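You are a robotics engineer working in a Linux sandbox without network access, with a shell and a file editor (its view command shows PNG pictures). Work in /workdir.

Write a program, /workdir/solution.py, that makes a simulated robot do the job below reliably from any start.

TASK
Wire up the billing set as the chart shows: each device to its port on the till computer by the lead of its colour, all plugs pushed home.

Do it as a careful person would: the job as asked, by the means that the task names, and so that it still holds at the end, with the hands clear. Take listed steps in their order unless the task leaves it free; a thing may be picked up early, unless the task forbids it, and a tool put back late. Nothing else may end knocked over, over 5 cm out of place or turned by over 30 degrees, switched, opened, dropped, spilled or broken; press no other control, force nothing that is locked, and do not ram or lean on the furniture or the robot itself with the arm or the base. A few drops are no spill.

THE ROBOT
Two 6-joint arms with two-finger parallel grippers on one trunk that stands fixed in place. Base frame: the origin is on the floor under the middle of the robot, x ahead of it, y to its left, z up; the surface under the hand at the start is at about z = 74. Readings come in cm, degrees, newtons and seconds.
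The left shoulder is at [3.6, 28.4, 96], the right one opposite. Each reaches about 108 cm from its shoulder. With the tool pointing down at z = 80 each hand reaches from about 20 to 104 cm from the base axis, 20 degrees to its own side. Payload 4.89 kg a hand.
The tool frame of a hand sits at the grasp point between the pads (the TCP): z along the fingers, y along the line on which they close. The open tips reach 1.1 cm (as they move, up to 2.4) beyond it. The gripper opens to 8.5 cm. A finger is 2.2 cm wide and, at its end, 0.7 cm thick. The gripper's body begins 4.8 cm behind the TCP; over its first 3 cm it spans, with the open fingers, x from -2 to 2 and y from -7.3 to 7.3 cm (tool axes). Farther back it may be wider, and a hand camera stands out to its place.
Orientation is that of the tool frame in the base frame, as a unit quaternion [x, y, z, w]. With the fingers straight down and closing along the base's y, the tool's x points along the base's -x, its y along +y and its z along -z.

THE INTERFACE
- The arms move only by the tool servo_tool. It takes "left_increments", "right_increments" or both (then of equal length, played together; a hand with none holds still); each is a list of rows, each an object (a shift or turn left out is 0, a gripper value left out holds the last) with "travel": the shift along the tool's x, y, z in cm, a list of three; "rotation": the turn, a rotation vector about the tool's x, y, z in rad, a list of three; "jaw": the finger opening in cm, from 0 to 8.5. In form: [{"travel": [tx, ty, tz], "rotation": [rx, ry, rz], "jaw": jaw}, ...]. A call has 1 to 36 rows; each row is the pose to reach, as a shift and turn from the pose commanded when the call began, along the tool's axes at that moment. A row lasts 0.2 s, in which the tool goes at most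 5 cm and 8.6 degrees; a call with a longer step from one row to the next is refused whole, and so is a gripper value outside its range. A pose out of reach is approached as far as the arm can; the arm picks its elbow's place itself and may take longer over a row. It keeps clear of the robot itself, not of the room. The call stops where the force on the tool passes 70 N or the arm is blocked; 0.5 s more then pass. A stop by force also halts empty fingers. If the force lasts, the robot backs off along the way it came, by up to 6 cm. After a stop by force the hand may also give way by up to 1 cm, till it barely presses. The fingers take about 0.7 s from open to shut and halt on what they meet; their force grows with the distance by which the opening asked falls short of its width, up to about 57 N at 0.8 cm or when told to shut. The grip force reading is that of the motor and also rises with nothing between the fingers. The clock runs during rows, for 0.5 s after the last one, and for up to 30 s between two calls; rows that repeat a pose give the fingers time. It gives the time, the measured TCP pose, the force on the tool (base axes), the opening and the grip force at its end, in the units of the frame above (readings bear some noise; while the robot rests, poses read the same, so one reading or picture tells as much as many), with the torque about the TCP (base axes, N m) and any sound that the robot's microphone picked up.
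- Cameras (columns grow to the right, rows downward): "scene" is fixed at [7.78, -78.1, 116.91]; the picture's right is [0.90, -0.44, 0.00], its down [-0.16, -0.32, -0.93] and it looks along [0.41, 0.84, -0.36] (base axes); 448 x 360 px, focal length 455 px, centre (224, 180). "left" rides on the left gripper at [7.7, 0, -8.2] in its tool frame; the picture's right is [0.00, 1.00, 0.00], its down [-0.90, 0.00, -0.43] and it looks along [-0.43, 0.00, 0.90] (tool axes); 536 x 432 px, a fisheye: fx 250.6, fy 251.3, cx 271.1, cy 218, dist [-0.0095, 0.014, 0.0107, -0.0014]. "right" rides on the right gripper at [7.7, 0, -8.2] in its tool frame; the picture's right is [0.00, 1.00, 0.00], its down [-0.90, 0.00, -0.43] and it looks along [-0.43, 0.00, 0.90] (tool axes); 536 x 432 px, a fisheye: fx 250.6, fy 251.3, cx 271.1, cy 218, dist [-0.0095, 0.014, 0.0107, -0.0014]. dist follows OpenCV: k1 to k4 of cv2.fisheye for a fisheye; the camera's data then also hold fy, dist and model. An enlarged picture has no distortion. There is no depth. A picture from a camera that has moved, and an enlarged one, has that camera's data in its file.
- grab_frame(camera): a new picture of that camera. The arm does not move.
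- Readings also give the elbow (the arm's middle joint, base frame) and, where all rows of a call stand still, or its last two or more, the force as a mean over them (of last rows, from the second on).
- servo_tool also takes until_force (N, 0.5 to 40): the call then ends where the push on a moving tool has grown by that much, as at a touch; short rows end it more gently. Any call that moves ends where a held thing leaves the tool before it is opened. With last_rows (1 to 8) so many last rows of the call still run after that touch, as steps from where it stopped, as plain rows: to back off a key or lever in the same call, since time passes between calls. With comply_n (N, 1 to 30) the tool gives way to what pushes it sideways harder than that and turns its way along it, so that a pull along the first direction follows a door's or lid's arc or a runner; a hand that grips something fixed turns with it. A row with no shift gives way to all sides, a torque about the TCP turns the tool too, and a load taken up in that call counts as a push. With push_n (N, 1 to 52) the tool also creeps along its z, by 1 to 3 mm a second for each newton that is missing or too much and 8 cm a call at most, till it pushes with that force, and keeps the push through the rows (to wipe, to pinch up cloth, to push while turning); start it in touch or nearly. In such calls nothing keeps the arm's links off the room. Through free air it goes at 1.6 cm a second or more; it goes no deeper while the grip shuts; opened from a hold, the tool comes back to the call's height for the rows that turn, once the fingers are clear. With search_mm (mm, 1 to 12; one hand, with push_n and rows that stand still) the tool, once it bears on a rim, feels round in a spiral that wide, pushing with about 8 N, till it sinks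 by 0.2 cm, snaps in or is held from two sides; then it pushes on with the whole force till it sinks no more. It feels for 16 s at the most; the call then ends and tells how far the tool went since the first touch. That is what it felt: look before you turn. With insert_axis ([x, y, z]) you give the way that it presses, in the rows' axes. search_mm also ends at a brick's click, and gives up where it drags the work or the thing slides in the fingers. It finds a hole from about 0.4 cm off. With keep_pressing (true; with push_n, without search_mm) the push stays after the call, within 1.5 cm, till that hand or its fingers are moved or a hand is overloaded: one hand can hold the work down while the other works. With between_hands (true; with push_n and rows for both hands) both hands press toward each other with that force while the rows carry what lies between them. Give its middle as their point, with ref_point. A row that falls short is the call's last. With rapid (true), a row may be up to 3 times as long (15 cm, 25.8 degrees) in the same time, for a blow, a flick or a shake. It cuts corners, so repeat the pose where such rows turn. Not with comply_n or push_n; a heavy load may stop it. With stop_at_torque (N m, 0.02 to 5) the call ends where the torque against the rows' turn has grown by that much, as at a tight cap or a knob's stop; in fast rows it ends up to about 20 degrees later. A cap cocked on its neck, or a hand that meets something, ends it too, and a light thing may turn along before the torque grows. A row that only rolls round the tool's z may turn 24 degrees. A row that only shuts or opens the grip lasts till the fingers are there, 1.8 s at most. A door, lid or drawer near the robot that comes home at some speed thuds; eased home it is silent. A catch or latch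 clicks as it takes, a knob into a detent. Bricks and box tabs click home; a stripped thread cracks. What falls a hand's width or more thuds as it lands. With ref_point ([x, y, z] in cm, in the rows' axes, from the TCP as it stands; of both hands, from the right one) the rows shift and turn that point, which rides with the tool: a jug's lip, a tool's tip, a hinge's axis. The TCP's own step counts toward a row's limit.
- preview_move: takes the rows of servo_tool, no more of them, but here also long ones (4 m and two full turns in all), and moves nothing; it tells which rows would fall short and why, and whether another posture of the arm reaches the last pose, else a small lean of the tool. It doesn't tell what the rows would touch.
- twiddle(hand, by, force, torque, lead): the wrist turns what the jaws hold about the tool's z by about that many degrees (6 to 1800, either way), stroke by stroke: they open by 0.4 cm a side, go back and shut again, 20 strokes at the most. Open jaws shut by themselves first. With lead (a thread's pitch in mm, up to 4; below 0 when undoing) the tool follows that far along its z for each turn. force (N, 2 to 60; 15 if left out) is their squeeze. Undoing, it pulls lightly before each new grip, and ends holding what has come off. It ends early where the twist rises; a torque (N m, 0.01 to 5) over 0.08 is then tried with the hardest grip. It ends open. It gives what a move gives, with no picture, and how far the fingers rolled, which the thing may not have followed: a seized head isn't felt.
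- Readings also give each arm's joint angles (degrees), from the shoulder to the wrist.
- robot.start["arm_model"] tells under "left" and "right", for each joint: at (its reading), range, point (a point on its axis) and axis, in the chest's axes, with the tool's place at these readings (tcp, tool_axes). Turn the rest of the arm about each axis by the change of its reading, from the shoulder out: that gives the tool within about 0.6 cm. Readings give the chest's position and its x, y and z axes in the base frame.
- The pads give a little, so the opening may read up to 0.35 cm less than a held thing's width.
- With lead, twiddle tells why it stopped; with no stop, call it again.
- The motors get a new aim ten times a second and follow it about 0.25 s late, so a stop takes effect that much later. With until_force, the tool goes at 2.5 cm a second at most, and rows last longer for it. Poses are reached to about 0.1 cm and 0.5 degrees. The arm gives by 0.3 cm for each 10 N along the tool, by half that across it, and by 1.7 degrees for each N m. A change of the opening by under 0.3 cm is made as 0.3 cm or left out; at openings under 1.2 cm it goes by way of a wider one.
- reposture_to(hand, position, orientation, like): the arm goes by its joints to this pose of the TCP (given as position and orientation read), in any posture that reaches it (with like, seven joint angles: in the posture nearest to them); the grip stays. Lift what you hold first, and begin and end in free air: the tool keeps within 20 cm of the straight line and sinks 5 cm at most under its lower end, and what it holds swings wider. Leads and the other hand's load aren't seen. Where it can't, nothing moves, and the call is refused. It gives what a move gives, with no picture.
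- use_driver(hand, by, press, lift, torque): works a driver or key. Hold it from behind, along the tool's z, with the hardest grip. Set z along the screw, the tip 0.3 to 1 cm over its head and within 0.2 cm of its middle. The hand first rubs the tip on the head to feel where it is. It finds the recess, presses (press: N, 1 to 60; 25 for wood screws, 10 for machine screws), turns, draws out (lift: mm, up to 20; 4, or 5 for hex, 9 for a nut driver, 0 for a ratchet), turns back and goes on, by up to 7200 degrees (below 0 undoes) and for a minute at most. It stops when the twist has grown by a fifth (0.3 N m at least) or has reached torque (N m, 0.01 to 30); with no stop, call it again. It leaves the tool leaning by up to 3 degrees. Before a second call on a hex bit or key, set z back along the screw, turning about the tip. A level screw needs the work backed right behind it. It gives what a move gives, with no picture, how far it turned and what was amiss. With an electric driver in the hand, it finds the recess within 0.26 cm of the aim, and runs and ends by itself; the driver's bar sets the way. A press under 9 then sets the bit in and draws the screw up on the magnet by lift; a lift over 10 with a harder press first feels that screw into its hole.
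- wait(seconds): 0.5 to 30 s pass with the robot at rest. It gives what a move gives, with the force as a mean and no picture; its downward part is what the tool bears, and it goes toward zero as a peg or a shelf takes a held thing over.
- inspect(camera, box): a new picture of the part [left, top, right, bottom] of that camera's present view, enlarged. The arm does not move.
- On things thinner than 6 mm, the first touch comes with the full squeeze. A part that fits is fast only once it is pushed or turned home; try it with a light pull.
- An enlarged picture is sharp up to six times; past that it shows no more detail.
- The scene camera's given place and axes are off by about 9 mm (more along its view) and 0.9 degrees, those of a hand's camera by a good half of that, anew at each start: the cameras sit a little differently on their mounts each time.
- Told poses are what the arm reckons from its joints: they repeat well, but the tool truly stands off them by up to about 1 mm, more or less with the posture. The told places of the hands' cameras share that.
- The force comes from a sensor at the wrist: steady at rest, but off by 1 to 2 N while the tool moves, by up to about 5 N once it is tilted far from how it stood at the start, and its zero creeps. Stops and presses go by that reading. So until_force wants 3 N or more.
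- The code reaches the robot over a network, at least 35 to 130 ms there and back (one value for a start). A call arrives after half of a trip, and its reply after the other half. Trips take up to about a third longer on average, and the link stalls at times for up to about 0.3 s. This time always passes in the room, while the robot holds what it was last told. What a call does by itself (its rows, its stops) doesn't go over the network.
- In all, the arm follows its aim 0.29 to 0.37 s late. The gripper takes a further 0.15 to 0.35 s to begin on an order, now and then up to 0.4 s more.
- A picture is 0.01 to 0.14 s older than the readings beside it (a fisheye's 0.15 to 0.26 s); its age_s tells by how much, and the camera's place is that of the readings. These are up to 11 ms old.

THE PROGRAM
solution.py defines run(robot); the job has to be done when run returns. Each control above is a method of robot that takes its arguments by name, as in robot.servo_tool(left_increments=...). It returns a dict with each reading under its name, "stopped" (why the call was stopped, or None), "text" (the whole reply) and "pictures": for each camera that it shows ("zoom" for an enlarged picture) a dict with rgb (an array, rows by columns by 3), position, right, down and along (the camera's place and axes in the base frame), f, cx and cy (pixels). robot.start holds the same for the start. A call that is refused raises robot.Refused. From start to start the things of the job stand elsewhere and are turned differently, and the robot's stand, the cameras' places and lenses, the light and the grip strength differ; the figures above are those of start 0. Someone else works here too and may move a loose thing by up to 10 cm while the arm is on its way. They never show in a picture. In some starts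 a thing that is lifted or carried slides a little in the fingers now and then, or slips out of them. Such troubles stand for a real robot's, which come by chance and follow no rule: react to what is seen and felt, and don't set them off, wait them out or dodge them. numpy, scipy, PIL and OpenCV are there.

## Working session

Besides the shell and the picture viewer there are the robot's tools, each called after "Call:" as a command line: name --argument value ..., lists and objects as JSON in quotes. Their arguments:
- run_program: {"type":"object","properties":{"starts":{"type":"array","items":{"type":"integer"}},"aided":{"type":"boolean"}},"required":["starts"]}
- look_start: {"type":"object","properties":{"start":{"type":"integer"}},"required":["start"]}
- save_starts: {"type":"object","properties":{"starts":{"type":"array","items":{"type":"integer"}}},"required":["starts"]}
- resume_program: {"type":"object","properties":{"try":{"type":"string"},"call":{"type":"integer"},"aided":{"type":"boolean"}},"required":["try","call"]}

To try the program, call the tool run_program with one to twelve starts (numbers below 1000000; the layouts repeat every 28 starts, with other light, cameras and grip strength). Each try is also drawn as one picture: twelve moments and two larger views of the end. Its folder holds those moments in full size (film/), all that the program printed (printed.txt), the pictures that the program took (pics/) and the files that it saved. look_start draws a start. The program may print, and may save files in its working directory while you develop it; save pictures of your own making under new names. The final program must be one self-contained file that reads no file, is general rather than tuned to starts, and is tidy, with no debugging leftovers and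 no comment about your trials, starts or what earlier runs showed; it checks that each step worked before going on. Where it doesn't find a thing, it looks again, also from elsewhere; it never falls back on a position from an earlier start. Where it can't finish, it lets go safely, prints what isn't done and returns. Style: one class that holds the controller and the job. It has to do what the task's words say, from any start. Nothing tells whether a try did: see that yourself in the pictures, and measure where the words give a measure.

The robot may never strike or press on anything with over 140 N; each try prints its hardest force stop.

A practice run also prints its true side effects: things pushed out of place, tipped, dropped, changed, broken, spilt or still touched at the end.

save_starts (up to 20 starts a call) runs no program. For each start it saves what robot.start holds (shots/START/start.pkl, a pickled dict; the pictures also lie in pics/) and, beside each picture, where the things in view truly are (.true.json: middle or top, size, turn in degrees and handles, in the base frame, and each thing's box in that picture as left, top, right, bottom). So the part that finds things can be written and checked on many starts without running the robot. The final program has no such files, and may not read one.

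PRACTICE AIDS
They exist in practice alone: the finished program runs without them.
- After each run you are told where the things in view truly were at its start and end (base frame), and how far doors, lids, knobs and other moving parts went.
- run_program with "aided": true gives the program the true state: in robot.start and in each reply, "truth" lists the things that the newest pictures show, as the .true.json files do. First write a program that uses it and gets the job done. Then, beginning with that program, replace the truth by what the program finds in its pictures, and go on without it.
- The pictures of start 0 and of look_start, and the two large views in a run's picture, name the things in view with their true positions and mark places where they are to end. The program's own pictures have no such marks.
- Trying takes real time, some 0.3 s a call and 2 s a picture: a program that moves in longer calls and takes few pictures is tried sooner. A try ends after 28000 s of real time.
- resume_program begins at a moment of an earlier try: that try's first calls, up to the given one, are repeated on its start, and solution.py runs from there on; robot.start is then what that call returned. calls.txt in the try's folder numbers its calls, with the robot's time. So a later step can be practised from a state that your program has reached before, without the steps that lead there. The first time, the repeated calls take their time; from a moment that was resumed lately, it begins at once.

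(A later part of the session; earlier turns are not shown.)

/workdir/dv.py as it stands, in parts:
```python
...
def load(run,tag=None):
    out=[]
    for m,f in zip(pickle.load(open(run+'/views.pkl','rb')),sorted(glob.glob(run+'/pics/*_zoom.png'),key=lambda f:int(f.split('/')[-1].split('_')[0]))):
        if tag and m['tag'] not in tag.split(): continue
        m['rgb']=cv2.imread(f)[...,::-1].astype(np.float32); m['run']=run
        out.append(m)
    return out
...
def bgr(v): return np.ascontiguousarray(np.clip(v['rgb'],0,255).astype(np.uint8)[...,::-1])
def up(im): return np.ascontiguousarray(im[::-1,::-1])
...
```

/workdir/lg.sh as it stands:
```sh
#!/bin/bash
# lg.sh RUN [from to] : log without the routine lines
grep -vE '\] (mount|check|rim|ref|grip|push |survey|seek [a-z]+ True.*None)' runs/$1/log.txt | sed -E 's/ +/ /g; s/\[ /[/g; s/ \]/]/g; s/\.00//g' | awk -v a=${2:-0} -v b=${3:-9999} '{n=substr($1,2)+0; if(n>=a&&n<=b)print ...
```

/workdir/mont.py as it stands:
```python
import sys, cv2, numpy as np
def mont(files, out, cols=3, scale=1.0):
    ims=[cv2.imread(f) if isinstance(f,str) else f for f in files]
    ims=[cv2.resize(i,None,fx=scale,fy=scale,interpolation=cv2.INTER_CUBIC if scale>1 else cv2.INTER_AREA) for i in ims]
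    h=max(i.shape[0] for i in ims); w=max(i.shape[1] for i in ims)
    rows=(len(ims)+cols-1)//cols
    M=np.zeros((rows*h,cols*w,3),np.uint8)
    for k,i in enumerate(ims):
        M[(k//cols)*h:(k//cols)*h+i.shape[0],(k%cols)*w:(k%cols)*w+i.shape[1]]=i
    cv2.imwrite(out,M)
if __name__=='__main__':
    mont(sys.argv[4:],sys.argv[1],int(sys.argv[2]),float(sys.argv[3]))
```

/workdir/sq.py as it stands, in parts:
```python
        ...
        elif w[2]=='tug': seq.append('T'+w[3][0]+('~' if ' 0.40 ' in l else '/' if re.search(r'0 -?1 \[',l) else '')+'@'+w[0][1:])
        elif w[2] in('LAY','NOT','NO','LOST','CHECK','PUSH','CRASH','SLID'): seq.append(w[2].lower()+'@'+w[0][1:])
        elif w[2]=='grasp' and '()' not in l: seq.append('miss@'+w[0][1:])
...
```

Call:
run_program --starts '[80,79,58,60,61,62,64,66,67,69,70,73]' --aided true

```text
start 80: the program ran to its end; ended at 488 s after 353 calls; force stops 0; side effects: none; picture: runs/024_start80/film.png
truly, at the start (base frame, cm): blue lead middle [47.4, 17.1, 74.3]; blue plug middle [44.2, 39.0, 74.5], turned 8.0 degrees; blue plug middle [50.6, -4.8, 74.5], turned -172.0 degrees; red lead middle [32.8, 5.3, 74.3]; red plug middle [36.5, 26.9, 74.6], turned -20.0 degrees; red plug middle [31.8, -16.8, 74.5], turned 178.0 degrees; green lead middle [51.7, 9.9, 74.3]; green plug middle [50.3, 31.9, 74.6], turned 4.0 degrees; green plug middle [53.1, -12.2, 74.6], turned -176.0 degrees; yellow lead middle [34.3, 14.4, 74.3]; yellow plug middle [31.7, 36.5, 74.7], turned 4.0 degrees; yellow plug middle [37.0, -7.7, 74.7], turned -173.0 degrees; white lead middle [39.8, 7.6, 74.3]; white plug middle [39.5, 29.8, 74.6], turned 1.0 degrees; white plug middle [40.1, -14.5, 74.6], turned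 -179.0 degrees; price display middle [64.2, -4.9, 83.0], turned -90.0 degrees
truly, at the end (base frame, cm): blue lead middle [48.0, 22.8, 74.9]; blue plug middle [54.8, 38.5, 76.2], turned -89.0 degrees; blue plug middle [55.1, 14.5, 76.2], turned -89.0 degrees; red lead middle [45.4, 24.2, 75.0]; red plug middle [58.1, 25.8, 76.2], turned -92.0 degrees; red plug middle [55.1, 18.5, 76.2], turned -89.0 degrees; green lead middle [46.0, 2.6, 74.9]; green plug middle [55.1, 6.6, 76.2], turned -93.0 degrees; green plug middle [58.1, -4.9, 76.2], turned -90.0 degrees; yellow lead middle [44.2, -6.4, 75.0]; yellow plug middle [55.2, 2.5, 76.2], turned -89.0 degrees; yellow plug middle [56.1, -13.5, 76.2], turned -90.0 degrees; white lead middle [48.2, -3.9, 75.3]; white plug middle [55.1, 10.6, 76.2], turned -92.0 degrees; white plug middle [55.6, -21.3, 76.2], turned -93.0 degrees; back panel middle [46.7, 55.3, 79.4], turned -90.0 degrees

start 79: the program ran to its end; ended at 466 s after 350 calls; force stops 0; side effects: none; picture: runs/024_start79/film.png
truly, at the start (base frame, cm): blue lead middle [45.5, 8.2, 74.3]; blue plug middle [44.2, 30.3, 74.5], turned 3.0 degrees; blue plug middle [46.9, -13.9, 74.5], turned -177.0 degrees; red lead middle [29.8, -3.6, 74.3]; red plug middle [27.8, 18.4, 74.5], turned 5.0 degrees; red plug middle [31.9, -25.6, 74.5], turned -175.0 degrees; green lead middle [44.1, -5.4, 74.3]; green plug middle [47.4, 16.4, 74.6], turned -15.0 degrees; green plug middle [43.3, -27.5, 74.6], turned 180.0 degrees; yellow lead middle [35.2, 4.4, 74.3]; yellow plug middle [37.6, 26.6, 74.7], turned -6.0 degrees; yellow plug middle [32.8, -17.7, 74.7], turned 174.0 degrees; white lead middle [37.4, -5.7, 74.3]; white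 plug middle [37.8, 16.4, 74.6], turned -3.0 degrees; white plug middle [37.9, -27.9, 74.6], turned -178.0 degrees; bar code reader middle [59.1, 15.8, 80.7], turned -90.0 degrees
truly, at the end (base frame, cm): blue lead middle [43.9, 11.1, 75.7]; blue plug middle [49.3, 28.3, 76.2], turned -84.0 degrees; blue plug middle [50.1, 4.2, 76.1], turned -90.0 degrees; red lead middle [40.2, 13.8, 75.2]; red plug middle [53.1, 15.9, 76.2], turned -93.0 degrees; red plug middle [50.0, 8.2, 76.2], turned -90.0 degrees; green lead middle [40.4, -10.7, 74.8]; green plug middle [50.1, -3.8, 76.2], turned -90.0 degrees; green plug middle [53.1, -14.9, 76.2], turned -90.0 degrees; yellow lead middle [39.3, -16.3, 75.1]; yellow plug middle [50.3, -7.8, 76.2], turned -90.0 degrees; yellow plug middle [51.3, -23.4, 76.2], turned -90.0 degrees; white lead middle [42.3, -15.5, 75.2]; white plug middle [50.0, 0.2, 76.2], turned -90.0 degrees; white plug middle [50.5, -31.9, 76.2], turned -92.0 degrees; slotted upright middle [53.5, 40.8, 86.2], turned -90.0 degrees

start 58: the program ran to its end; ended at 538 s after 356 calls; force stops 0; side effects: none; picture: runs/024_start58/film.png
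truly, at the start (base frame, cm): blue lead middle [50.8, 13.8, 74.3]; blue plug middle [48.1, 35.7, 74.5], turned 7.0 degrees; blue plug middle [53.5, -8.1, 74.5], turned -173.0 degrees; red lead middle [31.9, -0.9, 74.3]; red plug middle [30.8, 21.2, 74.5], turned 3.0 degrees; red plug middle [33.2, -22.9, 74.5], turned -177.0 degrees; green lead middle [50.8, 3.7, 74.3]; green plug middle [47.9, 25.6, 74.6], turned 8.0 degrees; green plug middle [54.0, -18.2, 74.6], turned -171.0 degrees; yellow lead middle [36.4, 11.6, 74.3]; yellow plug middle [37.0, 33.9, 74.7], turned -2.0 degrees; yellow plug middle [35.8, -10.7, 74.7], turned 178.0 degrees; white lead middle [42.5, -2.6, 74.3]; white plug middle [38.6, 19.2, 74.6], turned 10.0 degrees; white plug middle [46.4, -24.3, 74.6], turned -170.0 degrees; slotted upright middle [58.5, 45.8, 86.2], turned -90.0 degrees
truly, at the end (base frame, cm): blue lead middle [45.1, 21.0, 74.9]; blue plug middle [54.8, 33.3, 76.2], turned -90.0 degrees; blue plug middle [55.1, 8.7, 76.2], turned -88.0 degrees; red lead middle [45.3, 18.5, 75.2]; red plug middle [58.1, 20.8, 76.2], turned -90.0 degrees; red plug middle [55.1, 12.7, 76.2], turned -90.0 degrees; green lead middle [48.1, 0.5, 75.1]; green plug middle [55.1, 0.7, 76.2], turned -91.0 degrees; green plug middle [58.1, -9.9, 76.2], turned -91.0 degrees; yellow lead middle [44.3, -11.7, 75.0]; yellow plug middle [55.3, -3.3, 76.2], turned -90.0 degrees; yellow plug middle [56.3, -18.4, 76.2], turned -90.0 degrees; white lead middle [46.8, -11.0, 75.0]; white plug middle [55.1, 4.7, 76.2], turned -90.0 degrees; white plug middle [55.5, -26.4, 76.2], turned -91.0 degrees; back panel middle [46.7, 50.3, 79.4], turned -90.0 degrees

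start 60: the program ran to its end; ended at 1041 s after 732 calls; force stops 0; side effects: none; picture: runs/024_start60/film.png
truly, at the start (base frame, cm): blue lead middle [47.6, 15.5, 74.4]; blue plug middle [37.6, 35.1, 74.5], turned -148.0 degrees; blue plug middle [55.2, -5.2, 74.5], turned 19.0 degrees; red lead middle [33.2, -3.9, 74.3]; red plug middle [31.0, 18.1, 74.5], turned 10.0 degrees; red plug middle [34.2, -26.0, 74.5], turned -179.0 degrees; green lead middle [43.6, 7.5, 74.5]; green plug middle [49.8, 28.2, 74.6], turned -5.0 degrees; green plug middle [29.9, -8.7, 74.6], turned 113.0 degrees; yellow lead middle [34.1, 9.4, 74.4]; yellow plug middle [34.4, 31.6, 74.7], turned -1.0 degrees; yellow plug middle [35.2, -12.9, 74.8], turned -175.0 degrees; white lead middle [38.8, -1.4, 74.3]; white plug middle [37.9, 20.8, 74.6], turned 2.0 degrees; white plug middle [39.7, -23.4, 74.6], turned -178.0 degrees; slotted upright middle [58.5, 45.8, 86.2], turned -90.0 degrees
truly, at the end (base frame, cm): blue lead middle [44.7, 20.6, 75.1]; blue plug middle [54.5, 33.3, 76.2], turned 90.0 degrees; blue plug middle [55.1, 9.1, 76.2], turned 90.0 degrees; red lead middle [45.3, 17.9, 75.2]; red plug middle [58.1, 20.8, 76.2], turned -90.0 degrees; red plug middle [55.1, 13.1, 76.2], turned -89.0 degrees; green lead middle [38.8, 9.8, 75.3]; green plug middle [24.1, 18.2, 69.4], turned 45.0 degrees; green plug middle [55.1, 1.0, 76.2], turned -89.0 degrees; yellow lead middle [44.4, -11.0, 74.8]; yellow plug middle [55.3, -2.9, 76.2], turned -90.0 degrees; yellow plug middle [56.3, -18.4, 76.2], turned -90.0 degrees; white lead middle [46.8, -10.8, 75.2]; white plug middle [55.1, 5.1, 76.2], turned -89.0 degrees; white plug middle [55.4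, -26.3, 76.2], turned -89.0 degrees; back panel middle [46.7, 50.3, 79.4], turned -90.0 degrees
Not done: the green lead is not home in the display.

start 61: the program ran to its end; ended at 563 s after 380 calls; force stops 0; side effects: none; picture: runs/024_start61/film.png
truly, at the start (base frame, cm): blue lead middle [46.9, -6.8, 74.3]; blue plug middle [45.4, 15.2, 74.5], turned 4.0 degrees; blue plug middle [48.3, -28.9, 74.5], turned -176.0 degrees; red lead middle [27.5, -16.9, 74.3]; red plug middle [28.7, 5.2, 74.5], turned -3.0 degrees; red plug middle [26.5, -38.9, 74.5], turned 177.0 degrees; green lead middle [44.4, -18.9, 74.3]; green plug middle [44.0, 3.2, 74.6], turned 2.0 degrees; green plug middle [44.3, -41.0, 74.6], turned 179.0 degrees; yellow lead middle [34.5, -8.9, 74.3]; yellow plug middle [32.2, 13.2, 74.7], turned -1.0 degrees; yellow plug middle [38.0, -30.9, 74.7], turned -174.0 degrees; white lead middle [36.1, -5.9, 74.4]; white plug middle [38.2, 16.1, 74.6], turned -5.0 degrees; white plug middle [33.8, -27.9, 74.6], turned -179.0 degrees; power supply middle [54.7, -41.3, 76.4], turned -94.0 degrees
truly, at the end (base frame, cm): blue lead middle [39.6, 6.4, 74.9]; blue plug middle [49.6, 18.5, 76.2], turned -87.0 degrees; blue plug middle [50.0, -5.8, 76.2], turned -90.0 degrees; red lead middle [40.2, 3.8, 75.1]; red plug middle [53.0, 5.8, 76.2], turned -91.0 degrees; red plug middle [49.9, -1.8, 76.2], turned -90.0 degrees; green lead middle [40.3, -18.7, 74.9]; green plug middle [50.1, -13.8, 76.2], turned -90.0 degrees; green plug middle [53.1, -24.9, 76.2], turned -90.0 degrees; yellow lead middle [39.6, -27.4, 75.1]; yellow plug middle [50.3, -17.8, 76.2], turned -91.0 degrees; yellow plug middle [51.3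, -33.4, 76.2], turned -90.0 degrees; white lead middle [41.7, -25.6, 75.2]; white plug middle [50.1, -9.8, 76.2], turned -89.0 degrees; white plug middle [50.5, -41.1, 76.2], turned -94.0 degrees; slotted upright middle [53.5, 30.8, 86.2], turned -90.0 degrees

start 62: the program ran to its end; ended at 858 s after 561 calls; force stops 0; side effects: bw red lead a on the floor; bw red lead b is still touched; picture: runs/024_start62/film.png
truly, at the start (base frame, cm): blue lead middle [44.5, 4.8, 74.3]; blue plug middle [40.6, 26.5, 74.5], turned 9.0 degrees; blue plug middle [48.2, -16.9, 74.5], turned -171.0 degrees; red lead middle [27.3, -6.8, 74.3]; red plug middle [27.0, 15.3, 74.5], turned 1.0 degrees; red plug middle [27.8, -28.9, 74.5], turned -179.0 degrees; green lead middle [44.1, -1.3, 74.4]; green plug middle [45.5, 20.3, 74.6], turned 12.0 degrees; green plug middle [42.2, -22.6, 74.6], turned -170.0 degrees; yellow lead middle [32.3, 7.5, 74.3]; yellow plug middle [34.5, 29.7, 74.7], turned -6.0 degrees; yellow plug middle [30.1, -14.7, 74.7], turned 174.0 degrees; white lead middle [44.6, -5.5, 74.3]; white plug middle [40.9, 16.3, 74.6], turned 9.0 degrees; white plug middle [47.7, -27.5, 74.6], turned -171.0 degrees; slotted upright middle [53.5, 40.8, 86.2], turned -90.0 degrees
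truly, at the end (base frame, cm): blue lead middle [39.8, 16.8, 75.0]; blue plug middle [49.8, 28.5, 76.2], turned -90.0 degrees; blue plug middle [50.1, 4.2, 76.2], turned -90.0 degrees; red lead middle [22.8, -6.8, 6.3]; red plug middle [33.6, -21.9, 0.5], turned 23.0 degrees; red plug middle [7.8, -5.9, 15.1], turned 44.0 degrees; green lead middle [40.4, -10.9, 74.8]; green plug middle [50.1, -3.8, 76.1], turned -90.0 degrees; green plug middle [53.1, -14.9, 76.2], turned -90.0 degrees; yellow lead middle [39.4, -16.2, 75.1]; yellow plug middle [50.3, -7.8, 76.2], turned -90.0 degrees; yellow plug middle [51.3, -23.4, 76.2], turned -90.0 degrees; white lead middle [42.4, -15.6, 75.2]; white plug middle [50.1, 0.2, 76.2], turned -90.0 degrees; white plug middle [50.5, -31.9, 76.2], turned -89.0 degrees; slotted upright middle [53.5, 40.8, 86.2], turned -90.0 degrees
Not done: the red lead is not home in the reader.
Not done: the red lead is not home in the till.

start 64: the program ran to its end; ended at 523 s after 340 calls; force stops 0; side effects: none; picture: runs/024_start64/film.png
truly, at the start (base frame, cm): blue lead middle [47.9, -1.9, 74.3]; blue plug middle [45.7, 20.0, 74.5], turned 6.0 degrees; blue plug middle [51.3, -23.7, 74.6], turned -172.0 degrees; red lead middle [33.4, -10.8, 74.3]; red plug middle [30.6, 11.1, 74.5], turned 8.0 degrees; red plug middle [36.4, -32.7, 74.5], turned -172.0 degrees; green lead middle [50.1, -13.2, 74.3]; green plug middle [53.4, 8.6, 74.6], turned -8.0 degrees; green plug middle [47.9, -35.2, 74.6], turned 177.0 degrees; yellow lead middle [48.1, -2.7, 74.4]; yellow plug middle [52.7, 18.8, 74.7], turned -3.0 degrees; yellow plug middle [44.7, -24.4, 74.7], turned -177.0 degrees; white lead middle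 [39.4, -10.9, 74.3]; white plug middle [37.9, 11.2, 74.6], turned 4.0 degrees; white plug middle [40.7, -32.9, 74.6], turned -176.0 degrees; receipt printer middle [62.7, 21.8, 79.3], turned -90.0 degrees
truly, at the end (base frame, cm): blue lead middle [44.9, 12.3, 74.8]; blue plug middle [54.7, 23.3, 76.1], turned -90.0 degrees; blue plug middle [55.1, -0.7, 76.2], turned -91.0 degrees; red lead middle [45.3, 8.5, 75.1]; red plug middle [58.1, 10.8, 76.2], turned -90.0 degrees; red plug middle [55.1, 3.2, 76.2], turned -90.0 degrees; green lead middle [45.3, -15.5, 74.9]; green plug middle [55.1, -8.8, 76.2], turned -90.0 degrees; green plug middle [58.1, -19.9, 76.2], turned -89.0 degrees; yellow lead middle [44.4, -20.1, 74.9]; yellow plug middle [55.3, -12.8, 76.2], turned -91.0 degrees; yellow plug middle [56.3, -28.4, 76.2], turned -90.0 degrees; white lead middle [47.0, -20.8, 75.4]; white plug middle [55.1, -4.8, 76.2], turned -90.0 degrees; white plug middle [55.6, -36.4, 76.2], turned -90.0 degrees; back panel middle [46.7, 40.3, 79.4], turned -90.0 degrees

start 66: the program ran to its end; ended at 451 s after 334 calls; force stops 0; side effects: none; picture: runs/024_start66/film.png
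truly, at the start (base frame, cm): blue lead middle [42.1, 17.5, 74.3]; blue plug middle [38.6, 39.4, 74.5], turned 9.0 degrees; blue plug middle [45.6, -4.3, 74.5], turned -171.0 degrees; red lead middle [26.5, 4.8, 74.3]; red plug middle [25.7, 26.9, 74.5], turned 2.0 degrees; red plug middle [27.5, -17.2, 74.5], turned -178.0 degrees; green lead middle [48.5, 5.0, 74.3]; green plug middle [51.0, 27.0, 74.6], turned -6.0 degrees; green plug middle [46.3, -17.0, 74.6], turned 174.0 degrees; yellow lead middle [31.5, 14.1, 74.3]; yellow plug middle [33.9, 36.3, 74.7], turned -6.0 degrees; yellow plug middle [29.2, -8.0, 74.7], turned 174.0 degrees; white lead middle [37.9, 6.2, 74.3]; white plug middle [36.6, 28.3, 74.6], turned 3.0 degrees; white plug middle [39.0, -15.9, 74.6], turned -177.0 degrees; slotted upright middle [53.5, 50.8, 86.2], turned -90.0 degrees
truly, at the end (base frame, cm): blue lead middle [42.9, 21.9, 75.0]; blue plug middle [48.8, 38.3, 76.2], turned -93.0 degrees; blue plug middle [50.1, 14.3, 76.2], turned -89.0 degrees; red lead middle [40.3, 23.7, 75.0]; red plug middle [53.1, 25.8, 76.2], turned -91.0 degrees; red plug middle [50.0, 18.3, 76.2], turned -90.0 degrees; green lead middle [40.5, -1.0, 74.9]; green plug middle [50.1, 6.3, 76.2], turned -91.0 degrees; green plug middle [53.1, -4.9, 76.2], turned -89.0 degrees; yellow lead middle [39.3, -6.4, 75.1]; yellow plug middle [50.3, 2.3, 76.2], turned -90.0 degrees; yellow plug middle [51.3, -13.4, 76.2], turned -90.0 degrees; white lead middle [43.2, -4.4, 74.7]; white plug middle [50.1, 10.3, 76.2], turned -90.0 degrees; white plug middle [50.6, -21.4, 76.2], turned -91.0 degrees; slotted upright middle [53.5, 50.8, 86.2], turned -90.0 degrees

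start 67: the program ran to its end; ended at 893 s after 527 calls; force stops 0; side effects: none; picture: runs/024_start67/film.png
truly, at the start (base frame, cm): blue lead middle [51.6, 17.7, 74.3]; blue plug middle [54.2, 39.3, 74.5], turned -3.0 degrees; blue plug middle [42.4, -1.4, 74.6], turned 136.0 degrees; red lead middle [39.5, 6.5, 74.3]; red plug middle [38.0, 28.4, 74.5], turned 0.0 degrees; red plug middle [40.9, -15.4, 74.5], turned 179.0 degrees; green lead middle [52.6, 3.1, 74.4]; green plug middle [54.5, 24.9, 74.6], turned -12.0 degrees; green plug middle [52.6, -19.0, 74.6], turned 178.0 degrees; yellow lead middle [42.1, 14.2, 74.4]; yellow plug middle [45.0, 36.2, 74.7], turned -8.0 degrees; yellow plug middle [38.3, -7.7, 74.7], turned 174.0 degrees; white lead middle [51.2, 9.4, 74.3]; white plug middle [50.8, 31.5, 74.6], turned -1.0 degrees; white plug middle [47.2, -11.1, 74.7], turned 142.0 degrees; price display middle [69.2, -4.9, 83.0], turned -90.0 degrees
truly, at the end (base frame, cm): blue lead middle [50.7, 28.3, 74.9]; blue plug middle [59.7, 38.8, 76.2], turned -93.0 degrees; blue plug middle [60.0, 14.3, 76.2], turned -92.0 degrees; red lead middle [50.3, 24.0, 75.1]; red plug middle [63.1, 26.4, 76.2], turned -91.0 degrees; red plug middle [60.1, 18.2, 76.2], turned -90.0 degrees; green lead middle [51.3, 4.0, 75.1]; green plug middle [60.0, 6.3, 76.2], turned -94.0 degrees; green plug middle [63.1, -4.9, 76.2], turned -91.0 degrees; yellow lead middle [48.1, -6.1, 75.0]; yellow plug middle [60.3, 2.2, 76.2], turned -90.0 degrees; yellow plug middle [58.9, -13.8, 76.2], turned -90.0 degrees; white lead middle [52.1, -6.0, 75.0]; white plug middle [60.0, 10.2, 76.2], turned -89.0 degrees; white plug middle [60.5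, -21.9, 76.2], turned -91.0 degrees; price fence middle [38.0, 55.3, 76.1], turned -90.0 degrees

start 69: the program ran to its end; ended at 505 s after 340 calls; force stops 0; side effects: none; picture: runs/024_start69/film.png
truly, at the start (base frame, cm): blue lead middle [53.3, 9.8, 74.4]; blue plug middle [48.2, 31.3, 74.5], turned 13.0 degrees; blue plug middle [57.0, -11.9, 74.5], turned -174.0 degrees; red lead middle [35.0, 3.6, 74.3]; red plug middle [34.6, 25.7, 74.5], turned 1.0 degrees; red plug middle [35.5, -18.5, 74.5], turned -179.0 degrees; green lead middle [51.8, -1.0, 74.3]; green plug middle [53.6, 21.0, 74.9], turned -4.0 degrees; green plug middle [50.2, -23.1, 74.6], turned 175.0 degrees; yellow lead middle [40.0, -2.6, 74.3]; yellow plug middle [41.2, 19.7, 74.7], turned -3.0 degrees; yellow plug middle [38.9, -24.9, 74.7], turned 177.0 degrees; white lead middle [50.5, 11.1, 74.3]; white plug middle [57.0, 32.1, 74.6], turned -16.0 degrees; white plug middle [45.1, -10.2, 74.6], turned 167.0 degrees; slotted upright middle [63.5, 45.8, 86.2], turned -90.0 degrees
truly, at the end (base frame, cm): blue lead middle [49.6, 20.8, 74.8]; blue plug middle [59.5, 33.1, 76.1], turned -86.0 degrees; blue plug middle [60.1, 9.8, 76.2], turned -90.0 degrees; red lead middle [50.3, 19.1, 75.1]; red plug middle [63.1, 20.6, 76.2], turned -90.0 degrees; red plug middle [60.0, 13.8, 76.1], turned -91.0 degrees; green lead middle [51.3, -1.0, 75.1]; green plug middle [60.1, 1.9, 76.2], turned -93.0 degrees; green plug middle [63.1, -9.9, 76.2], turned -90.0 degrees; yellow lead middle [49.4, -11.5, 75.0]; yellow plug middle [60.3, -2.2, 76.2], turned -90.0 degrees; yellow plug middle [61.2, -18.8, 76.2], turned -88.0 degrees; white lead middle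 [52.4, -7.9, 74.8]; white plug middle [60.1, 5.8, 76.2], turned -90.0 degrees; white plug middle [60.3, -24.5, 76.2], turned -101.0 degrees; price fence middle [38.0, 50.3, 76.1], turned -90.0 degrees

start 70: the program ran to its end; ended at 1130 s after 794 calls; force stops 0; side effects: none; picture: runs/024_start70/film.png
truly, at the start (base frame, cm): blue lead middle [44.2, 9.6, 74.3]; blue plug middle [42.0, 30.8, 74.5], turned -12.0 degrees; blue plug middle [50.8, -11.3, 74.5], turned -165.0 degrees; red lead middle [26.5, -4.9, 74.3]; red plug middle [26.6, 17.2, 74.5], turned 0.0 degrees; red plug middle [26.6, -26.9, 74.5], turned 180.0 degrees; green lead middle [42.7, -8.2, 74.3]; green plug middle [47.1, 13.4, 74.6], turned -17.0 degrees; green plug middle [40.4, -30.2, 74.6], turned 174.0 degrees; yellow lead middle [33.0, 8.6, 74.3]; yellow plug middle [36.6, 30.6, 74.7], turned -9.0 degrees; yellow plug middle [29.4, -13.4, 74.7], turned 171.0 degrees; white lead middle [41.3, -2.8, 74.4]; white plug middle [37.5, 18.9, 74.6], turned 13.0 degrees; white plug middle [47.0, -24.0, 74.6], turned -159.0 degrees; bar code reader middle [57.6, 16.0, 80.7], turned -88.0 degrees
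truly, at the end (base frame, cm): blue lead middle [41.8, 1.5, 74.9]; blue plug middle [26.1, 8.7, 74.8], turned 44.0 degrees; blue plug middle [50.1, 4.2, 76.2], turned -90.0 degrees; red lead middle [29.8, -6.7, 74.3]; red plug middle [34.7, 14.8, 74.5], turned -5.0 degrees; red plug middle [26.6, -28.3, 74.5], turned -179.0 degrees; green lead middle [40.5, -9.7, 74.8]; green plug middle [50.1, -3.8, 76.1], turned -90.0 degrees; green plug middle [53.1, -14.9, 76.2], turned -89.0 degrees; yellow lead middle [40.8, -11.9, 75.2]; yellow plug middle [50.3, -7.7, 76.2], turned -92.0 degrees; yellow plug middle [51.3, -23.4, 76.2], turned -90.0 degrees; white lead middle [41.9, -16.1, 75.0]; white plug middle [50.1, 0.1, 76.2], turned -88.0 degrees; white plug middle [50.6, -31.4, 76.2], turned -91.0 degrees; slotted upright middle [53.5, 40.8, 86.2], turned -90.0 degrees
Not done: the red lead is not home in the reader.
Not done: the red lead is not home in the till.
Not done: the blue lead is not home in the printer.

start 73: the program ran to its end; ended at 1063 s after 739 calls; force stops 0; side effects: none; picture: runs/024_start73/film.png
truly, at the start (base frame, cm): blue lead middle [52.6, 11.7, 74.3]; blue plug middle [52.5, 33.8, 74.5], turned 0.0 degrees; blue plug middle [52.7, -10.4, 74.5], turned -180.0 degrees; red lead middle [32.3, 7.8, 74.3]; red plug middle [34.4, 29.8, 74.6], turned -10.0 degrees; red plug middle [31.6, -14.3, 74.5], turned 177.0 degrees; green lead middle [46.6, 2.7, 74.3]; green plug middle [49.1, 24.6, 74.6], turned -7.0 degrees; green plug middle [44.2, -19.2, 74.6], turned 176.0 degrees; yellow lead middle [33.4, 15.9, 74.3]; yellow plug middle [32.6, 38.2, 74.7], turned 1.0 degrees; yellow plug middle [33.9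, -6.4, 74.7], turned -179.0 degrees; white lead middle [43.9, 11.2, 74.4]; white plug middle [41.5, 33.2, 74.6], turned 6.0 degrees; white plug middle [46.3, -10.7, 74.7], turned -175.0 degrees; slotted upright middle [58.5, 50.8, 86.2], turned -90.0 degrees
truly, at the end (base frame, cm): blue lead middle [48.6, 21.9, 75.0]; blue plug middle [53.9, 38.3, 76.2], turned -89.0 degrees; blue plug middle [55.1, 14.2, 76.2], turned -91.0 degrees; red lead middle [45.3, 23.9, 75.0]; red plug middle [58.1, 25.8, 76.2], turned -92.0 degrees; red plug middle [55.0, 18.2, 76.2], turned -89.0 degrees; green lead middle [50.2, -4.5, 75.3]; green plug middle [46.4, 15.0, 75.1], turned -77.0 degrees; green plug middle [41.5, -19.1, 75.0], turned 137.0 degrees; yellow lead middle [44.3, -6.1, 74.9]; yellow plug middle [55.3, 2.2, 76.2], turned -90.0 degrees; yellow plug middle [56.2, -13.4, 76.2], turned -90.0 degrees; white lead middle [47.6, -4.6, 74.9]; white plug middle [55.0, 10.2, 76.2], turned -92.0 degrees; white plug middle [55.6, -21.2, 76.2], turned -92.0 degrees; back panel middle [46.7, 55.3, 79.4], turned -90.0 degrees
Not done: the green lead is not home in the display.
Not done: the green lead is not home in the till.
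```

```bash
cd /workdir && sed -i "s/'LAY','NOT'/'TURN','LAY','NOT'/" sq.py && sed -i 's/\[:330\]/[:600]/' sq.py && python3 sq.py '024_*'; W=170 ./lg.sh 024_start60 | head -90
```

```text
024:58(2) h h h . B slid@84 short:push@95 push@95 slid@100 h . Gvb2.6 W Y R =10
024:60(4) Tg~@27 h . B^g h . Y Tg~@175 h h . not@217 h x lay@225 h . Wvy Tg~@305 no@325 Tg~@333 R^g no@405 Tg~@413 no@433 Tg@441 Tg~@462 no@482 Tg~@490 no@510 Tg@518 Tg~@539 Tg~@559 Tg~@579 no@599 Tg~@607 no@627 Tg~@635 no@655 ? x Gvr Tg~@698 Tg~@718 =9
024:61(5) h . G h . Bvg h h . Wvbvg h . Yvg h . R =10
024:62(6) h . G h h h h x lay@121 Tb~@134 no@154 h . W^bvg not@228 h . Y^b slid@281 Tb~@300 h . B h ? h ? x lay@414 =8
024:64(8) h . Y h . Bvy slid@136 short:push@145 h . Gvbvy Wvgvy R =10
024:66(10) B h . Gvb Wvbvg2.8 Y h . R =10
024:67(11) h . G^b^w Tb~@88 h h h h h h lay@151 Wvg Tb@217 not@220 Tb@228 Tb@249 Tb~@270 h x Bvg Y Tb~@404 B R =10
024:69(13) h . W^g B h h . Gvbvw short:lift_out@172 slid@195 short:push@206 Y R =10
024:70(14) G h x lay@92 Wvg no@155 no@163 h h . Y^b Tb~@238 short:tug@246 short:tug@247 Tb~@258 not@261 Tb~@269 h . miss@309 turn@311 . miss@327 turn@328 . miss@344 turn@346 . miss@362 turn@363 . miss@379 turn@381 B short:push@407 miss@423 turn@424 miss@445 turn@446 no@462 Tb~@470 miss@495 turn@496 miss@517 turn@519 miss@540 turn@541 no@557 Tb~@568 miss@593 turn@595 miss@616 turn@617 miss@638 turn@640 no@656 Tb~@670 Tb~@690 Tb/@710 short:take@716 miss@716 Tb/@727 miss@752 turn@753 miss@774 turn@776 no@792 =7
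024:73(17) Tb/@27 W B h h x lay@176 R Y miss@294 turn@296 Tg/@312 not@334 Tg~@342 Tg~@362 Tg~@382 Tg~@402 no@422 miss@435 turn@436 miss@457 turn@458 miss@479 turn@480 miss@501 turn@502 short:turn_over@506 Tg~@518 not@540 no@548 Tg~@556 miss@581 turn@582 short:turn_over@586 miss@603 turn@604 Tg~@620 miss@645 turn@646 miss@667 turn@668 miss@689 turn@690 short:turn_over@692 miss@711 turn@712 Tg/@728 miss@734 =8
024:79(23) G Tb~@79 h . Bvg Wvbvg2.8 Yvg R =10
024:80(24) Tg/@27 G h . Wvg h . Bvwvg3.6 R . Y =10
[26 32s] order gbwyr {r:y b:g w:g g:y}
[26 32s] plan green 21.58 (left)
[27 32s] tug green 5.02 left [49.17 22.22 75.96] 0.40 0 [46.35 23.24 75.96]
[46 61s] order bygwr {r:y b:g w:g g:y}
[46 61s] plan blue 4.18 (left)
[56 77s] look for blue right ([55.17 -4.48 -68.]) [55.2 -4.91 -70.]
[56 77s] haul blue left 3.14 [30.37 33.22 123.37] 24 [50.66 2.42 -56.63]
[62 96s] look for blue right ([51.24 3.62 -41.]) [50.66 2.42 -56.63]
[62 96s] haul blue left 0.47 None None [51.24 3.62 -41.]
[69 104s] lift blue (green) 0
[107 159s] seek blue True 0.92 [55.98 33.26 -3.81] 0 [56.47 33.5 1.53]
[111 163s] order ygwr {r:y b:wg w:g g:y}
[111 163s] plan yellow 4.26 (left)
[121 177s] look for yellow right ([35.1 -12.28 -85.]) [35.14 -12.68 -82.]
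[121 177s] haul yellow left 3.01 [42.37 33.22 80.83] 17 [35.9 -6.85 -99.17]
[126 191s] look for yellow right ([36.2 -5.38 -100.]) [35.9 -6.85 -99.17]
[126 191s] haul yellow left 1.50 None None [36.2 -5.38 -100.]
[132 201s] grasp yellow () {right:(1.61 76.95)}
[133 201s] lift yellow () 0
[174 258s] order gwr {r:g b:g w:gy}
[174 258s] plan green 22.72 (left)
[175 258s] tug green 8.24 left [38.37 11.22 85.24] 0.40 0 [42.2 8. 85.24]
[194 289s] order gwr {r:g b:wg w:gy}
[194 289s] plan green 3.05 (left)
[204 302s] look for green right ([31.84 -12.75 -122.]) [31.7 -12.78 -122.]
[204 302s] haul green left 2.11 [42.37 30.22 76.23] 5 [31.96 -12.24 -103.77]
[209 310s] look for green right ([32.14 -12.15 -117.]) [31.96 -12.24 -103.77]
[209 310s] haul green left 2.36 [39.37 36.22 81.65] 5 [33.02 -7.03 -98.35]
[214 320s] look for green right ([32.84 -7.01 -102.]) [33.02 -7.03 -98.35]
[214 320s] haul green left 1.13 None None [32.84 -7.01 -102.]
[217 324s] NOT SEEN CLOSE right green [32.84 -7.01 -102.]
[219 328s] look for green right ([32.84 -7.01 -107.]) [32.84 -7.01 -102.]
[219 328s] haul green left 4.36 [39.37 36.22 81.41] 30 [34.56 4.39 -98.59]
[225 347s] look for green right ([30.7 5.89 -121.]) [34.56 4.39 -98.59]
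[225 347s] haul green left 25.04 None None [30.7 5.89 -121.]
[225 347s] LAY DOWN green left [0.58 0. -2.13 0.]
[230 362s] HEARD release thud
[237 369s] order wgr {r:g b:wg w:y g:w}
[237 369s] plan white 6.29 (right)
[247 383s] look for white left ([40.1 17.49 103.]) [40.14 17.39 102.]
[247 383s] haul white right 5.34 [36.37 -31.78 -94.45] 17 [39.52 8.68 85.55]
[252 398s] look for white left ([39.17 7.49 87.]) [39.52 8.68 85.55]
[252 398s] haul white right 0 None None [39.17 7.49 87.]
[259 406s] lift white (yellow) 0
[304 473s] order gr {r:g b:g y:w}
[304 473s] plan green 21.65 (left)
[305 473s] tug green 7.92 left [47.37 27.22 -63.43] 0.40 0 [49.87 22.89 -63.43]
[324 501s] order gr {r:g b:g y:w}
[324 501s] plan green 8.67 (right)
[325 501s] NO REACH (right) {right:[40.07 35.65 127.]}
[332 507s] order gr {r:g b:g w:y y:w}
[332 507s] plan green 21.52 (left)
[333 507s] tug green 8.12 left [47.37 27.22 -47.49] 0.40 0 [49.67 25.29 -47.49]
[352 535s] order rg {r:g b:g y:w}
[352 535s] plan red 0 (left right)
[362 545s] lift red (green) 0
[404 602s] order g {r:g b:rg g:r y:w}
[404 602s] plan green 7.65 (right)
[405 602s] NO REACH (right) {right:[42.4 33.82 129.]}
[412 609s] order g {r:g b:rg g:r y:w}
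[412 609s] plan green 21 (left)
[413 609s] tug green 7.99 left [48.17 27.22 -42.51] 0.40 0 [47.65 24.26 -42.51]
[432 636s] order g {r:g b:rg g:r y:w}
[432 636s] plan green 7.93 (right)
[433 636s] NO REACH (right) {right:[41.67 30.55 131.]}
[440 642s] order g {r:g b:rg g:r y:w}
[440 642s] plan green 21 (left)
[441 642s] tug green 9.98 left [32.64 6.92 -154.] 2 0 [33.85 13.81 -115.23]
[461 674s] order g {r:g b:rg g:r y:w}
[461 674s] plan green 21 (left)
[462 674s] tug green 10.26 left [51.37 26.22 -18.43] 0.40 0 [46.67 27.93 -18.43]
[481 702s] order g {r:g b:rg g:r y:w}
[481 702s] plan green 7.21 (right)
[482 702s] NO REACH (right) {right:[37.44 33.49 151.]}
[489 709s] order g {r:g b:rg g:r y:w}
[489 709s] plan green 21 (left)
[490 709s] tug green 8.95 left [46.97 28.22 -14.04] 0.40 0 [47.49 25.26 -14.04]
[509 735s] order g {r:g b:rg g:r y:w}
[509 735s] plan green 7.63 (right)
[510 735s] NO REACH (right) {right:[38.67 31.32 149.]}
[517 741s] order g {r:g b:rg g:r y:w}
[517 741s] plan green 21 (left)
[518 741s] tug green 10.81 left [33.37 12.79 -172.] 2 0 [34.24 17.71 -108.29]
[538 775s] order g {r:gy b:rg g:r y:w}
[538 775s] plan green 21 (left)
[539 775s] tug green 12.18 left [54.97 23.82 63.43] 0.40 0 [49.61 28.32 63.43]
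[558 804s] order g {r:g b:rg g:r y:w}
[558 804s] plan green 21 (left)
[559 804s] tug green 11.64 left [50.57 27.82 75.96] 0.40 0 [53.07 23.49 75.96]
[578 832s] order g {r:g b:rg g:r y:w}
```

```bash
cd /workdir && cat sv.py; cat sh.py; for r in 62 70 73; do echo == $r; W=150 ./lg.sh 024_start$r 0 $([ $r = 62 ] && echo 600 || echo 345) | grep -v 'seek' ; done
```

```text
exec(open('dv.py').read())
# sv.py RUN n1,n2,.. [cols scale]
r='runs/'+sys.argv[1]; ns=[int(x) for x in sys.argv[2].split(',')]
ims=[]
for v in load(r):
    if v['n'] in ns:
        im=up(bgr(v)); im=(255*(im/255)**.75).astype(np.uint8); cv2.putText(im,f"{v['n']} {v['tag']}",(5,30),0,1,(0,0,255),2); ims.append(cv2.resize(im,(536,536)))
        if v['truth'] and v['colour']: print(v['n'],v['tag'],v['tool'][0],v['grip'],[(t['centre'],t['yaw'],t['tilt']) for t in v['truth'] if t['name']==v['colour']+' plug'])
mont(ims,'view/a.png',int(sys.argv[3]) if len(sys.argv)>3 else 4,float(sys.argv[4]) if len(sys.argv)>4 else .6)
"""sh.py RUN from to [cols scale]: surveys with the logged tugs"""
exec(open('pl.py').read().split("if __name__")[0])
r='runs/'+sys.argv[1]; lo,hi=int(sys.argv[2]),int(sys.argv[3]); L=open(r+'/log.txt').read().split('\n'); ims=[]
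S=surveys(r)
for k,(a,b) in enumerate(S):
    if not lo<=a['n']<=hi: continue
    o=Off.__new__(Off); o.V=(a,b); o.plugs={}; o.grid=table_grid(a['counter'][:2]-(31,38),a['counter'][:2]+(8,34.5)); im=o.top()
    nxt=S[k+1][0]['n'] if k+1<len(S) else 1e9; txt=[]
    for l in L:
        w=l.split()
        if len(w)>2 and l[0]=='[' and a['n']<int(w[0][1:])<nxt:
            if w[2]=='tug':
                p,t=[np.array(x.split(),float) for x in re.findall(r'\[([-\d. ]+)\]',l)]
                cv2.arrowedLine(im,o.px(p),o.px(t),(255,0,255),2,tipLength=.15); txt.append('T'+w[3][0]+('('+''.join(x[0] for x in re.findall('[a-z]+',re.search(r'\((.*?)\)',l).group(1)))+')'))
            if w[2]=='order': txt.append(w[3])
            if w[2] in('lift','LAY','NOT','NO','LOST'): txt.append(w[2]+' '+w[3][:5])
    cv2.putText(im,' '.join(txt),(5,22),0,.8,(0,255,255),2); ims.append(im)
mont(ims,'view/a.png',int(sys.argv[4]) if len(sys.argv)>4 else 4,float(sys.argv[5]) if len(sys.argv)>5 else .55)
== 62
[26 33s] order gbwyr {b:g w:g}
[26 33s] plan green 3.90 (right)
[36 47s] look for green left ([45.5 20.28 102.]) [45.5 20.22 102.]
[36 47s] haul green right 2.97 [43.33 -30.75 -92.34] 12 [45.06 11.55 87.66]
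[41 60s] look for green left ([44.93 10.88 90.]) [45.06 11.55 87.66]
[41 60s] haul green right 0.37 None None [44.93 10.88 90.]
[47 70s] grasp green () {left:(2.04 77)}
[48 70s] lift green () 0
[88 128s] order bwyr {b:g w:g}
[88 128s] plan blue 8.26 (left)
[98 143s] look for blue right ([48.1 -16.82 -82.]) [48.13 -16.75 -87.]
[98 143s] haul blue left 7.28 [28.33 25.25 115.34] 27 [43.2 -6.15 -64.66]
[104 165s] look for blue right ([45.07 -4.62 -66.]) [43.2 -6.15 -64.66]
[104 165s] haul blue left 22.56 [31.33 28.25 112.68] 30 [43.74 -1.45 -67.32]
[110 190s] look for blue right ([44.57 0.25 -69.]) [43.74 -1.45 -67.32]
[110 190s] haul blue left 3.93 [31.33 31.25 113.12] 5 [44.57 0.25 -69.]
[115 204s] look for blue right ([47.7 -2.58 121.]) [44.57 0.25 -69.]
[115 204s] haul blue left 8.41 [34.33 31.25 111.56] 30 [46.16 1.31 -68.44]
[121 225s] look for blue right ([46.9 1.92 -67.]) [46.16 1.31 -68.44]
[121 225s] haul blue left 20.34 None None [46.9 1.92 -67.]
[121 225s] LAY DOWN blue left [0.55 0. -2.17 0.]
[126 240s] HEARD release thud
[133 249s] guess blue [52.53 -3.55 -25.2]
[133 249s] order bwyr {b:g w:bg y:b}
[133 249s] plan blue 41.20 (left)
[134 249s] tug blue 15.81 left [40.33 7.85 -30.26] 0.40 0 [30.33 7.85 -30.26]
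[153 279s] order bwyr {r:b w:bg y:b}
[153 279s] plan blue 4.45 (right)
[154 279s] NO REACH (right) {right:[44.1 1.42 -23.]}
[161 286s] order wbyr {r:b w:bg y:b}
[161 286s] plan white 3.21 (left)
[171 300s] look for white right ([47.8 -26.75 -78.]) [47.8 -27.38 -78.]
[171 300s] haul white left 2.17 [31.33 19.25 109.99] 5 [46.28 -21.83 -70.01]
[176 310s] look for white right ([46.77 -21.28 -77.]) [46.28 -21.83 -70.01]
[176 310s] haul white left 0 None None [46.77 -21.28 -77.]
[183 319s] lift white (blue green) 0
[225 386s] guess blue [34.33 -1.35 -52.13]
[225 386s] order byr {w:bg g:w y:b}
[225 386s] plan blue 3.82 (right)
[228 390s] NOT SEEN CLOSE right blue [34.33 -1.35 -52.13]
[235 397s] order ybr {w:b g:w y:b}
[235 397s] plan yellow 4.45 (right)
[245 410s] look for yellow left ([34.47 29.08 84.]) [34.43 29.62 86.]
[245 410s] haul yellow right 3.25 [37.33 -24.75 -86.37] 5 [34.57 18.88 93.63]
[250 421s] look for yellow left ([33.03 18.75 95.]) [34.57 18.88 93.63]
[250 421s] haul yellow right 0.80 None None [33.03 18.75 95.]
[256 431s] grasp yellow () {left:(1.59 77.07)}
[257 431s] lift yellow (blue) 0
[281 468s] RIM yellow till 0.49 yellow [0.04 0.02]
[281 468s] SLID left yellow [0.08 4.] -0
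[299 491s] order br {w:by g:by}
[299 491s] plan blue 21 (left)
[300 491s] tug blue 11.77 right [33.53 -2.95 -42.51] 0.40 0 [26.53 9.17 -42.51]
[319 535s] order br {w:y g:wy}
[319 535s] plan blue 1.91 (left)
[329 549s] look for blue right ([36.77 0.65 -28.]) [36.83 0.52 -27.]
[329 549s] haul blue left 0.93 [40.33 31.25 83.35] 5 [36.77 0.65 -28.]
[334 558s] look for blue right ([36.73 0.38 -20.]) [36.77 0.65 -28.]
[334 558s] haul blue left 0.03 None None [36.73 0.38 -20.]
[341 566s] lift blue () 0
[392 640s] order r {w:y g:wy}
[392 640s] plan red 2.62 (right)
[402 655s] look for red left ([22.43 15.02 105.]) [22.43 15.35 106.]
[402 655s] haul red right 1.54 [25.33 -21.75 -85.49] 24 [22.43 15.01 94.51]
[408 674s] look for red left () [22.43 15.01 94.51]
[408 674s] haul red right 2.07 [25.33 -21.75 -85.49] 30 [22.8 10.34 94.51]
[414 697s] look for red left () [22.8 10.34 94.51]
[414 697s] haul red right 20 None None [22.8 10.34 94.51]
[414 697s] LAY DOWN red right [0.57 -0. -2.17 0.]
[419 717s] HEARD release thud, thud
[426 725s] guess red None
[426 725s] order N {w:y g:wy}
[433 731s] guess red None
[433 731s] order N {w:y g:wy}
[440 738s] guess red None
[440 738s] order N {w:y g:wy}
[447 745s] guess red None
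[447 745s] order N {w:y g:wy}
[454 752s] guess red None
[454 752s] order N {w:y g:wy}
[461 759s] guess red None
[461 759s] order N {w:y g:wy}
[468 766s] guess red None
[468 766s] order N {w:y g:wy}
[475 772s] guess red None
[475 772s] order N {w:y g:wy}
[482 779s] guess red None
[482 779s] order N {w:y g:wy}
[489 786s] guess red None
[489 786s] order N {w:y g:wy}
[496 793s] guess red None
[496 793s] order N {w:y g:wy}
[503 800s] guess red None
[503 800s] order N {w:y g:wy}
[510 807s] guess red None
[510 807s] order N {w:y g:wy}
[517 813s] guess red None
[517 813s] order N {w:y g:wy}
[524 820s] guess red None
[524 820s] order N {w:y g:wy}
[531 827s] guess red None
[531 827s] order N {w:y g:wy}
[538 834s] guess red None
[538 834s] order N {w:y g:wy}
[545 840s] guess red None
[545 840s] order N {w:y g:wy}
[552 847s] guess red None
[552 847s] order N {w:y g:wy}
[559 853s] guess red None
[559 853s] order N {w:y g:wy}
[561 858s] END 8
== 70
[26 32s] order gbwyr {b:g}
[26 32s] plan green 0 (left right)
[36 43s] lift green () 0
[76 100s] order bwyr {b:g w:g g:bw}
[76 100s] plan blue 5.51 (left)
[86 114s] look for blue right ([50.76 -11.14 -79.]) [50.8 -11.04 -79.]
[86 114s] haul blue left 4.52 [31.4 31.29 114.65] 30 [44.82 2.04 -65.35]
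[92 137s] look for blue right ([44.06 3.86 -65.]) [44.82 2.04 -65.35]
[92 137s] haul blue left inf None None [44.06 3.86 -65.]
[92 137s] LAY DOWN blue left [0.59 0. -2.18 0.]
[98 156s] HEARD find_set thud
[104 160s] order wbyr {w:g g:w y:b}
[104 160s] plan white 0 (left right)
[114 171s] lift white (green) 0
[154 231s] order byr {w:g g:w y:b}
[154 231s] plan blue 15.08 (right)
[155 231s] NO REACH (right) {right:[34.03 28.86 13.]}
[162 238s] order byr {w:g g:w y:b}
[162 238s] plan blue 5.35 (right)
[163 238s] NO REACH (right) {right:[46.16 3.46 -54.]}
[170 246s] order ybr {w:g y:b}
[170 246s] plan yellow 3.01 (right)
[180 259s] look for yellow left ([37.16 29.96 75.]) [37.13 30.53 78.]
[180 259s] haul yellow right 2 [28.4 -18.71 -100.21] 5 [36.15 24.32 79.79]
[185 266s] look for yellow left ([37.36 23.96 76.]) [36.15 24.32 79.79]
[185 266s] haul yellow right 1.89 [28.4 -18.71 -101.87] 21 [36.35 19.13 78.13]
[190 279s] look for yellow left ([36.3 17.09 77.]) [36.35 19.13 78.13]
[190 279s] haul yellow right 0 None None [36.3 17.09 77.]
[197 288s] lift yellow (blue) 0
[237 344s] order br {r:b b:y w:bgy g:bwy y:b}
[237 344s] plan blue 21 (left)
[238 344s] tug blue 13.70 right [30.2 3.29 -63.43] 0.40 0 [27.77 17.08 -63.43]
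[246 369s] SHORT tug row 26 (right hand): the force on the tool changed by as much as {right:([-0.53 2.6 0.02] [1.9 -1.8 0.])}
[247 370s] SHORT tug row 5 (right hand): the force on the tool changed by as much as {right:([0. 0.03 -0.77] [1. -2.1 1.1])}
[257 382s] order br {r:b w:gy g:wy y:b}
[257 382s] plan blue 21 (left)
[258 382s] tug blue 9.65 left [33.6 4.09 -34.99] 0.40 0 [29.77 7.31 -34.99]
[261 393s] NOT SEEN CLOSE left blue [33.6 4.09 -34.99]
[268 400s] order br {w:gy g:wy y:b}
[268 400s] plan blue 21 (left)
[269 400s] tug blue 9.66 left [33.2 6.49 -67.38] 0.40 0 [31.98 13.39 -67.38]
[288 434s] order br {w:gy g:wy y:g}
[288 434s] plan blue 3.82 (right)
[298 446s] look for blue left ([36.1 23.23 -54.]) [35.73 23.36 -56.]
[298 446s] haul blue right 2 [37.4 -15.71 -88.09] 5 [36.1 23.23 -54.]
[303 459s] look for blue left ([36.46 22.96 44.]) [36.1 23.23 -54.]
[303 459s] haul blue right 0 None None [36.46 22.96 44.]
[309 467s] grasp blue (left) {left:(1.12 76.66)}
[311 467s] TURN OVER blue left 60
[321 483s] look for blue left ([35.36 23.33 55.]) [36.46 22.96 44.]
[321 483s] haul blue right 0 None None [35.36 23.33 55.]
[327 492s] grasp blue (left) {left:(1.08 76.75)}
[328 492s] TURN OVER blue left 60
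[338 509s] look for blue left ([34.96 23.53 57.]) [35.36 23.33 55.]
[338 509s] haul blue right 0 None None [34.96 23.53 57.]
[344 518s] grasp blue (left) {left:(1.08 76.75)}
== 73
[26 31s] order bwgry {g:w y:r}
[26 31s] plan blue 40.12 (right)
[27 31s] tug blue 5.62 left [52.68 33.89 88.] 1.70 1 [46.1 36.28 98.07]
[33 42s] grasp blue () {left:(2.81 77.09)}
[46 59s] order wbgry {g:bw y:r}
[46 59s] plan white 1.20 (left right)
[54 69s] grasp white () {left:(1.27 76.76) right:(1.27 77.05)}
[56 69s] lift white () 0
[104 134s] order bgry {g:bw y:r}
[104 134s] plan blue 0 (left right)
[114 143s] lift blue () 0
[154 199s] order gry {b:w w:b g:bw y:r}
[154 199s] plan green 9.31 (right)
[164 212s] look for green left ([49.18 24.19 84.]) [49.24 24.59 86.]
[164 212s] haul green right 8.26 [30.51 -20.74 -112.96] 27 [44.06 11.25 67.04]
[170 235s] look for green left ([49.24 9.59 46.]) [44.06 11.25 67.04]
[170 235s] haul green right 35.86 [48.51 -26.74 -91.16] 30 [49.16 5.44 88.84]
[176 264s] look for green left ([45.21 3.89 88.]) [49.16 5.44 88.84]
[176 264s] haul green right 20.93 None None [45.21 3.89 88.]
[176 264s] LAY DOWN green right [0.61 -0. -2.11 0.]
[182 283s] HEARD find_set thud
[188 287s] order rgy {b:w w:bg y:r}
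[188 287s] plan red 1.46 (left right)
[196 297s] grasp red () {left:(1.73 76.95) right:(1.68 76.73)}
[198 297s] lift red () 0
[236 350s] order yg {b:rw w:bg}
[236 350s] plan yellow 0 (left right)
[246 360s] lift yellow () 0
[288 415s] order g {b:rw w:bgy g:y y:g}
[288 415s] plan green 10.23 (right)
[294 427s] grasp green (right) {right:(1.20 76.75)}
[296 427s] TURN OVER green right 60
[311 450s] order g {b:rw w:bgy g:y}
[311 450s] plan green 21.38 (right)
[312 450s] tug green 9.80 right [39.14 -20.74 -180.] 2 1 [40.64 -18.15 -95.92]
[331 482s] order g {b:r w:bgy g:y}
[331 482s] plan green 7.28 (right)
[334 489s] NOT SEEN CLOSE right green [37.64 -14.58 174.]
[341 499s] order g {b:rw w:bgy g:y}
[341 499s] plan green 21.38 (right)
[342 499s] tug green 9.20 right [51.31 -16.14 -4.76] 0.40 0 [54.13 -17.17 -4.76]
```

```bash
cd /workdir && cat > mv.py <<'EOF'
exec(open('dv.py').read())
# mv.py cols scale RUN:n1,n2 RUN:n..
ims=[]
for a in sys.argv[3:]:
    r,ns=a.split(':'); ns=[int(x) for x in ns.split(',')]
    for v in load('runs/'+r):
        if v['n'] in ns:
            im=up(bgr(v)); im=(255*(im/255)**.75).astype(np.uint8); im=cv2.resize(im,(536,536)); cv2.putText(im,f"{r[-2:]} {v['n']} {v['tag']}",(5,30),0,1,(0,0,255),2); ims.append(im)
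            if v['truth'] and v['colour']: print(r[-2:],v['n'],v['tag'],[(t['centre'],t['yaw'],t['tilt']) for t in v['truth'] if t['name']==v['colour']+' plug'])
mont(ims,'view/a.png',int(sys.argv[1]),float(sys.argv[2]))
EOF
python3 mv.py 4 .8 024_start70:86,92 024_start73:164,170,176 024_start62:98,104,110,115,121 024_start60:214,225
```

```text
(no output)
```

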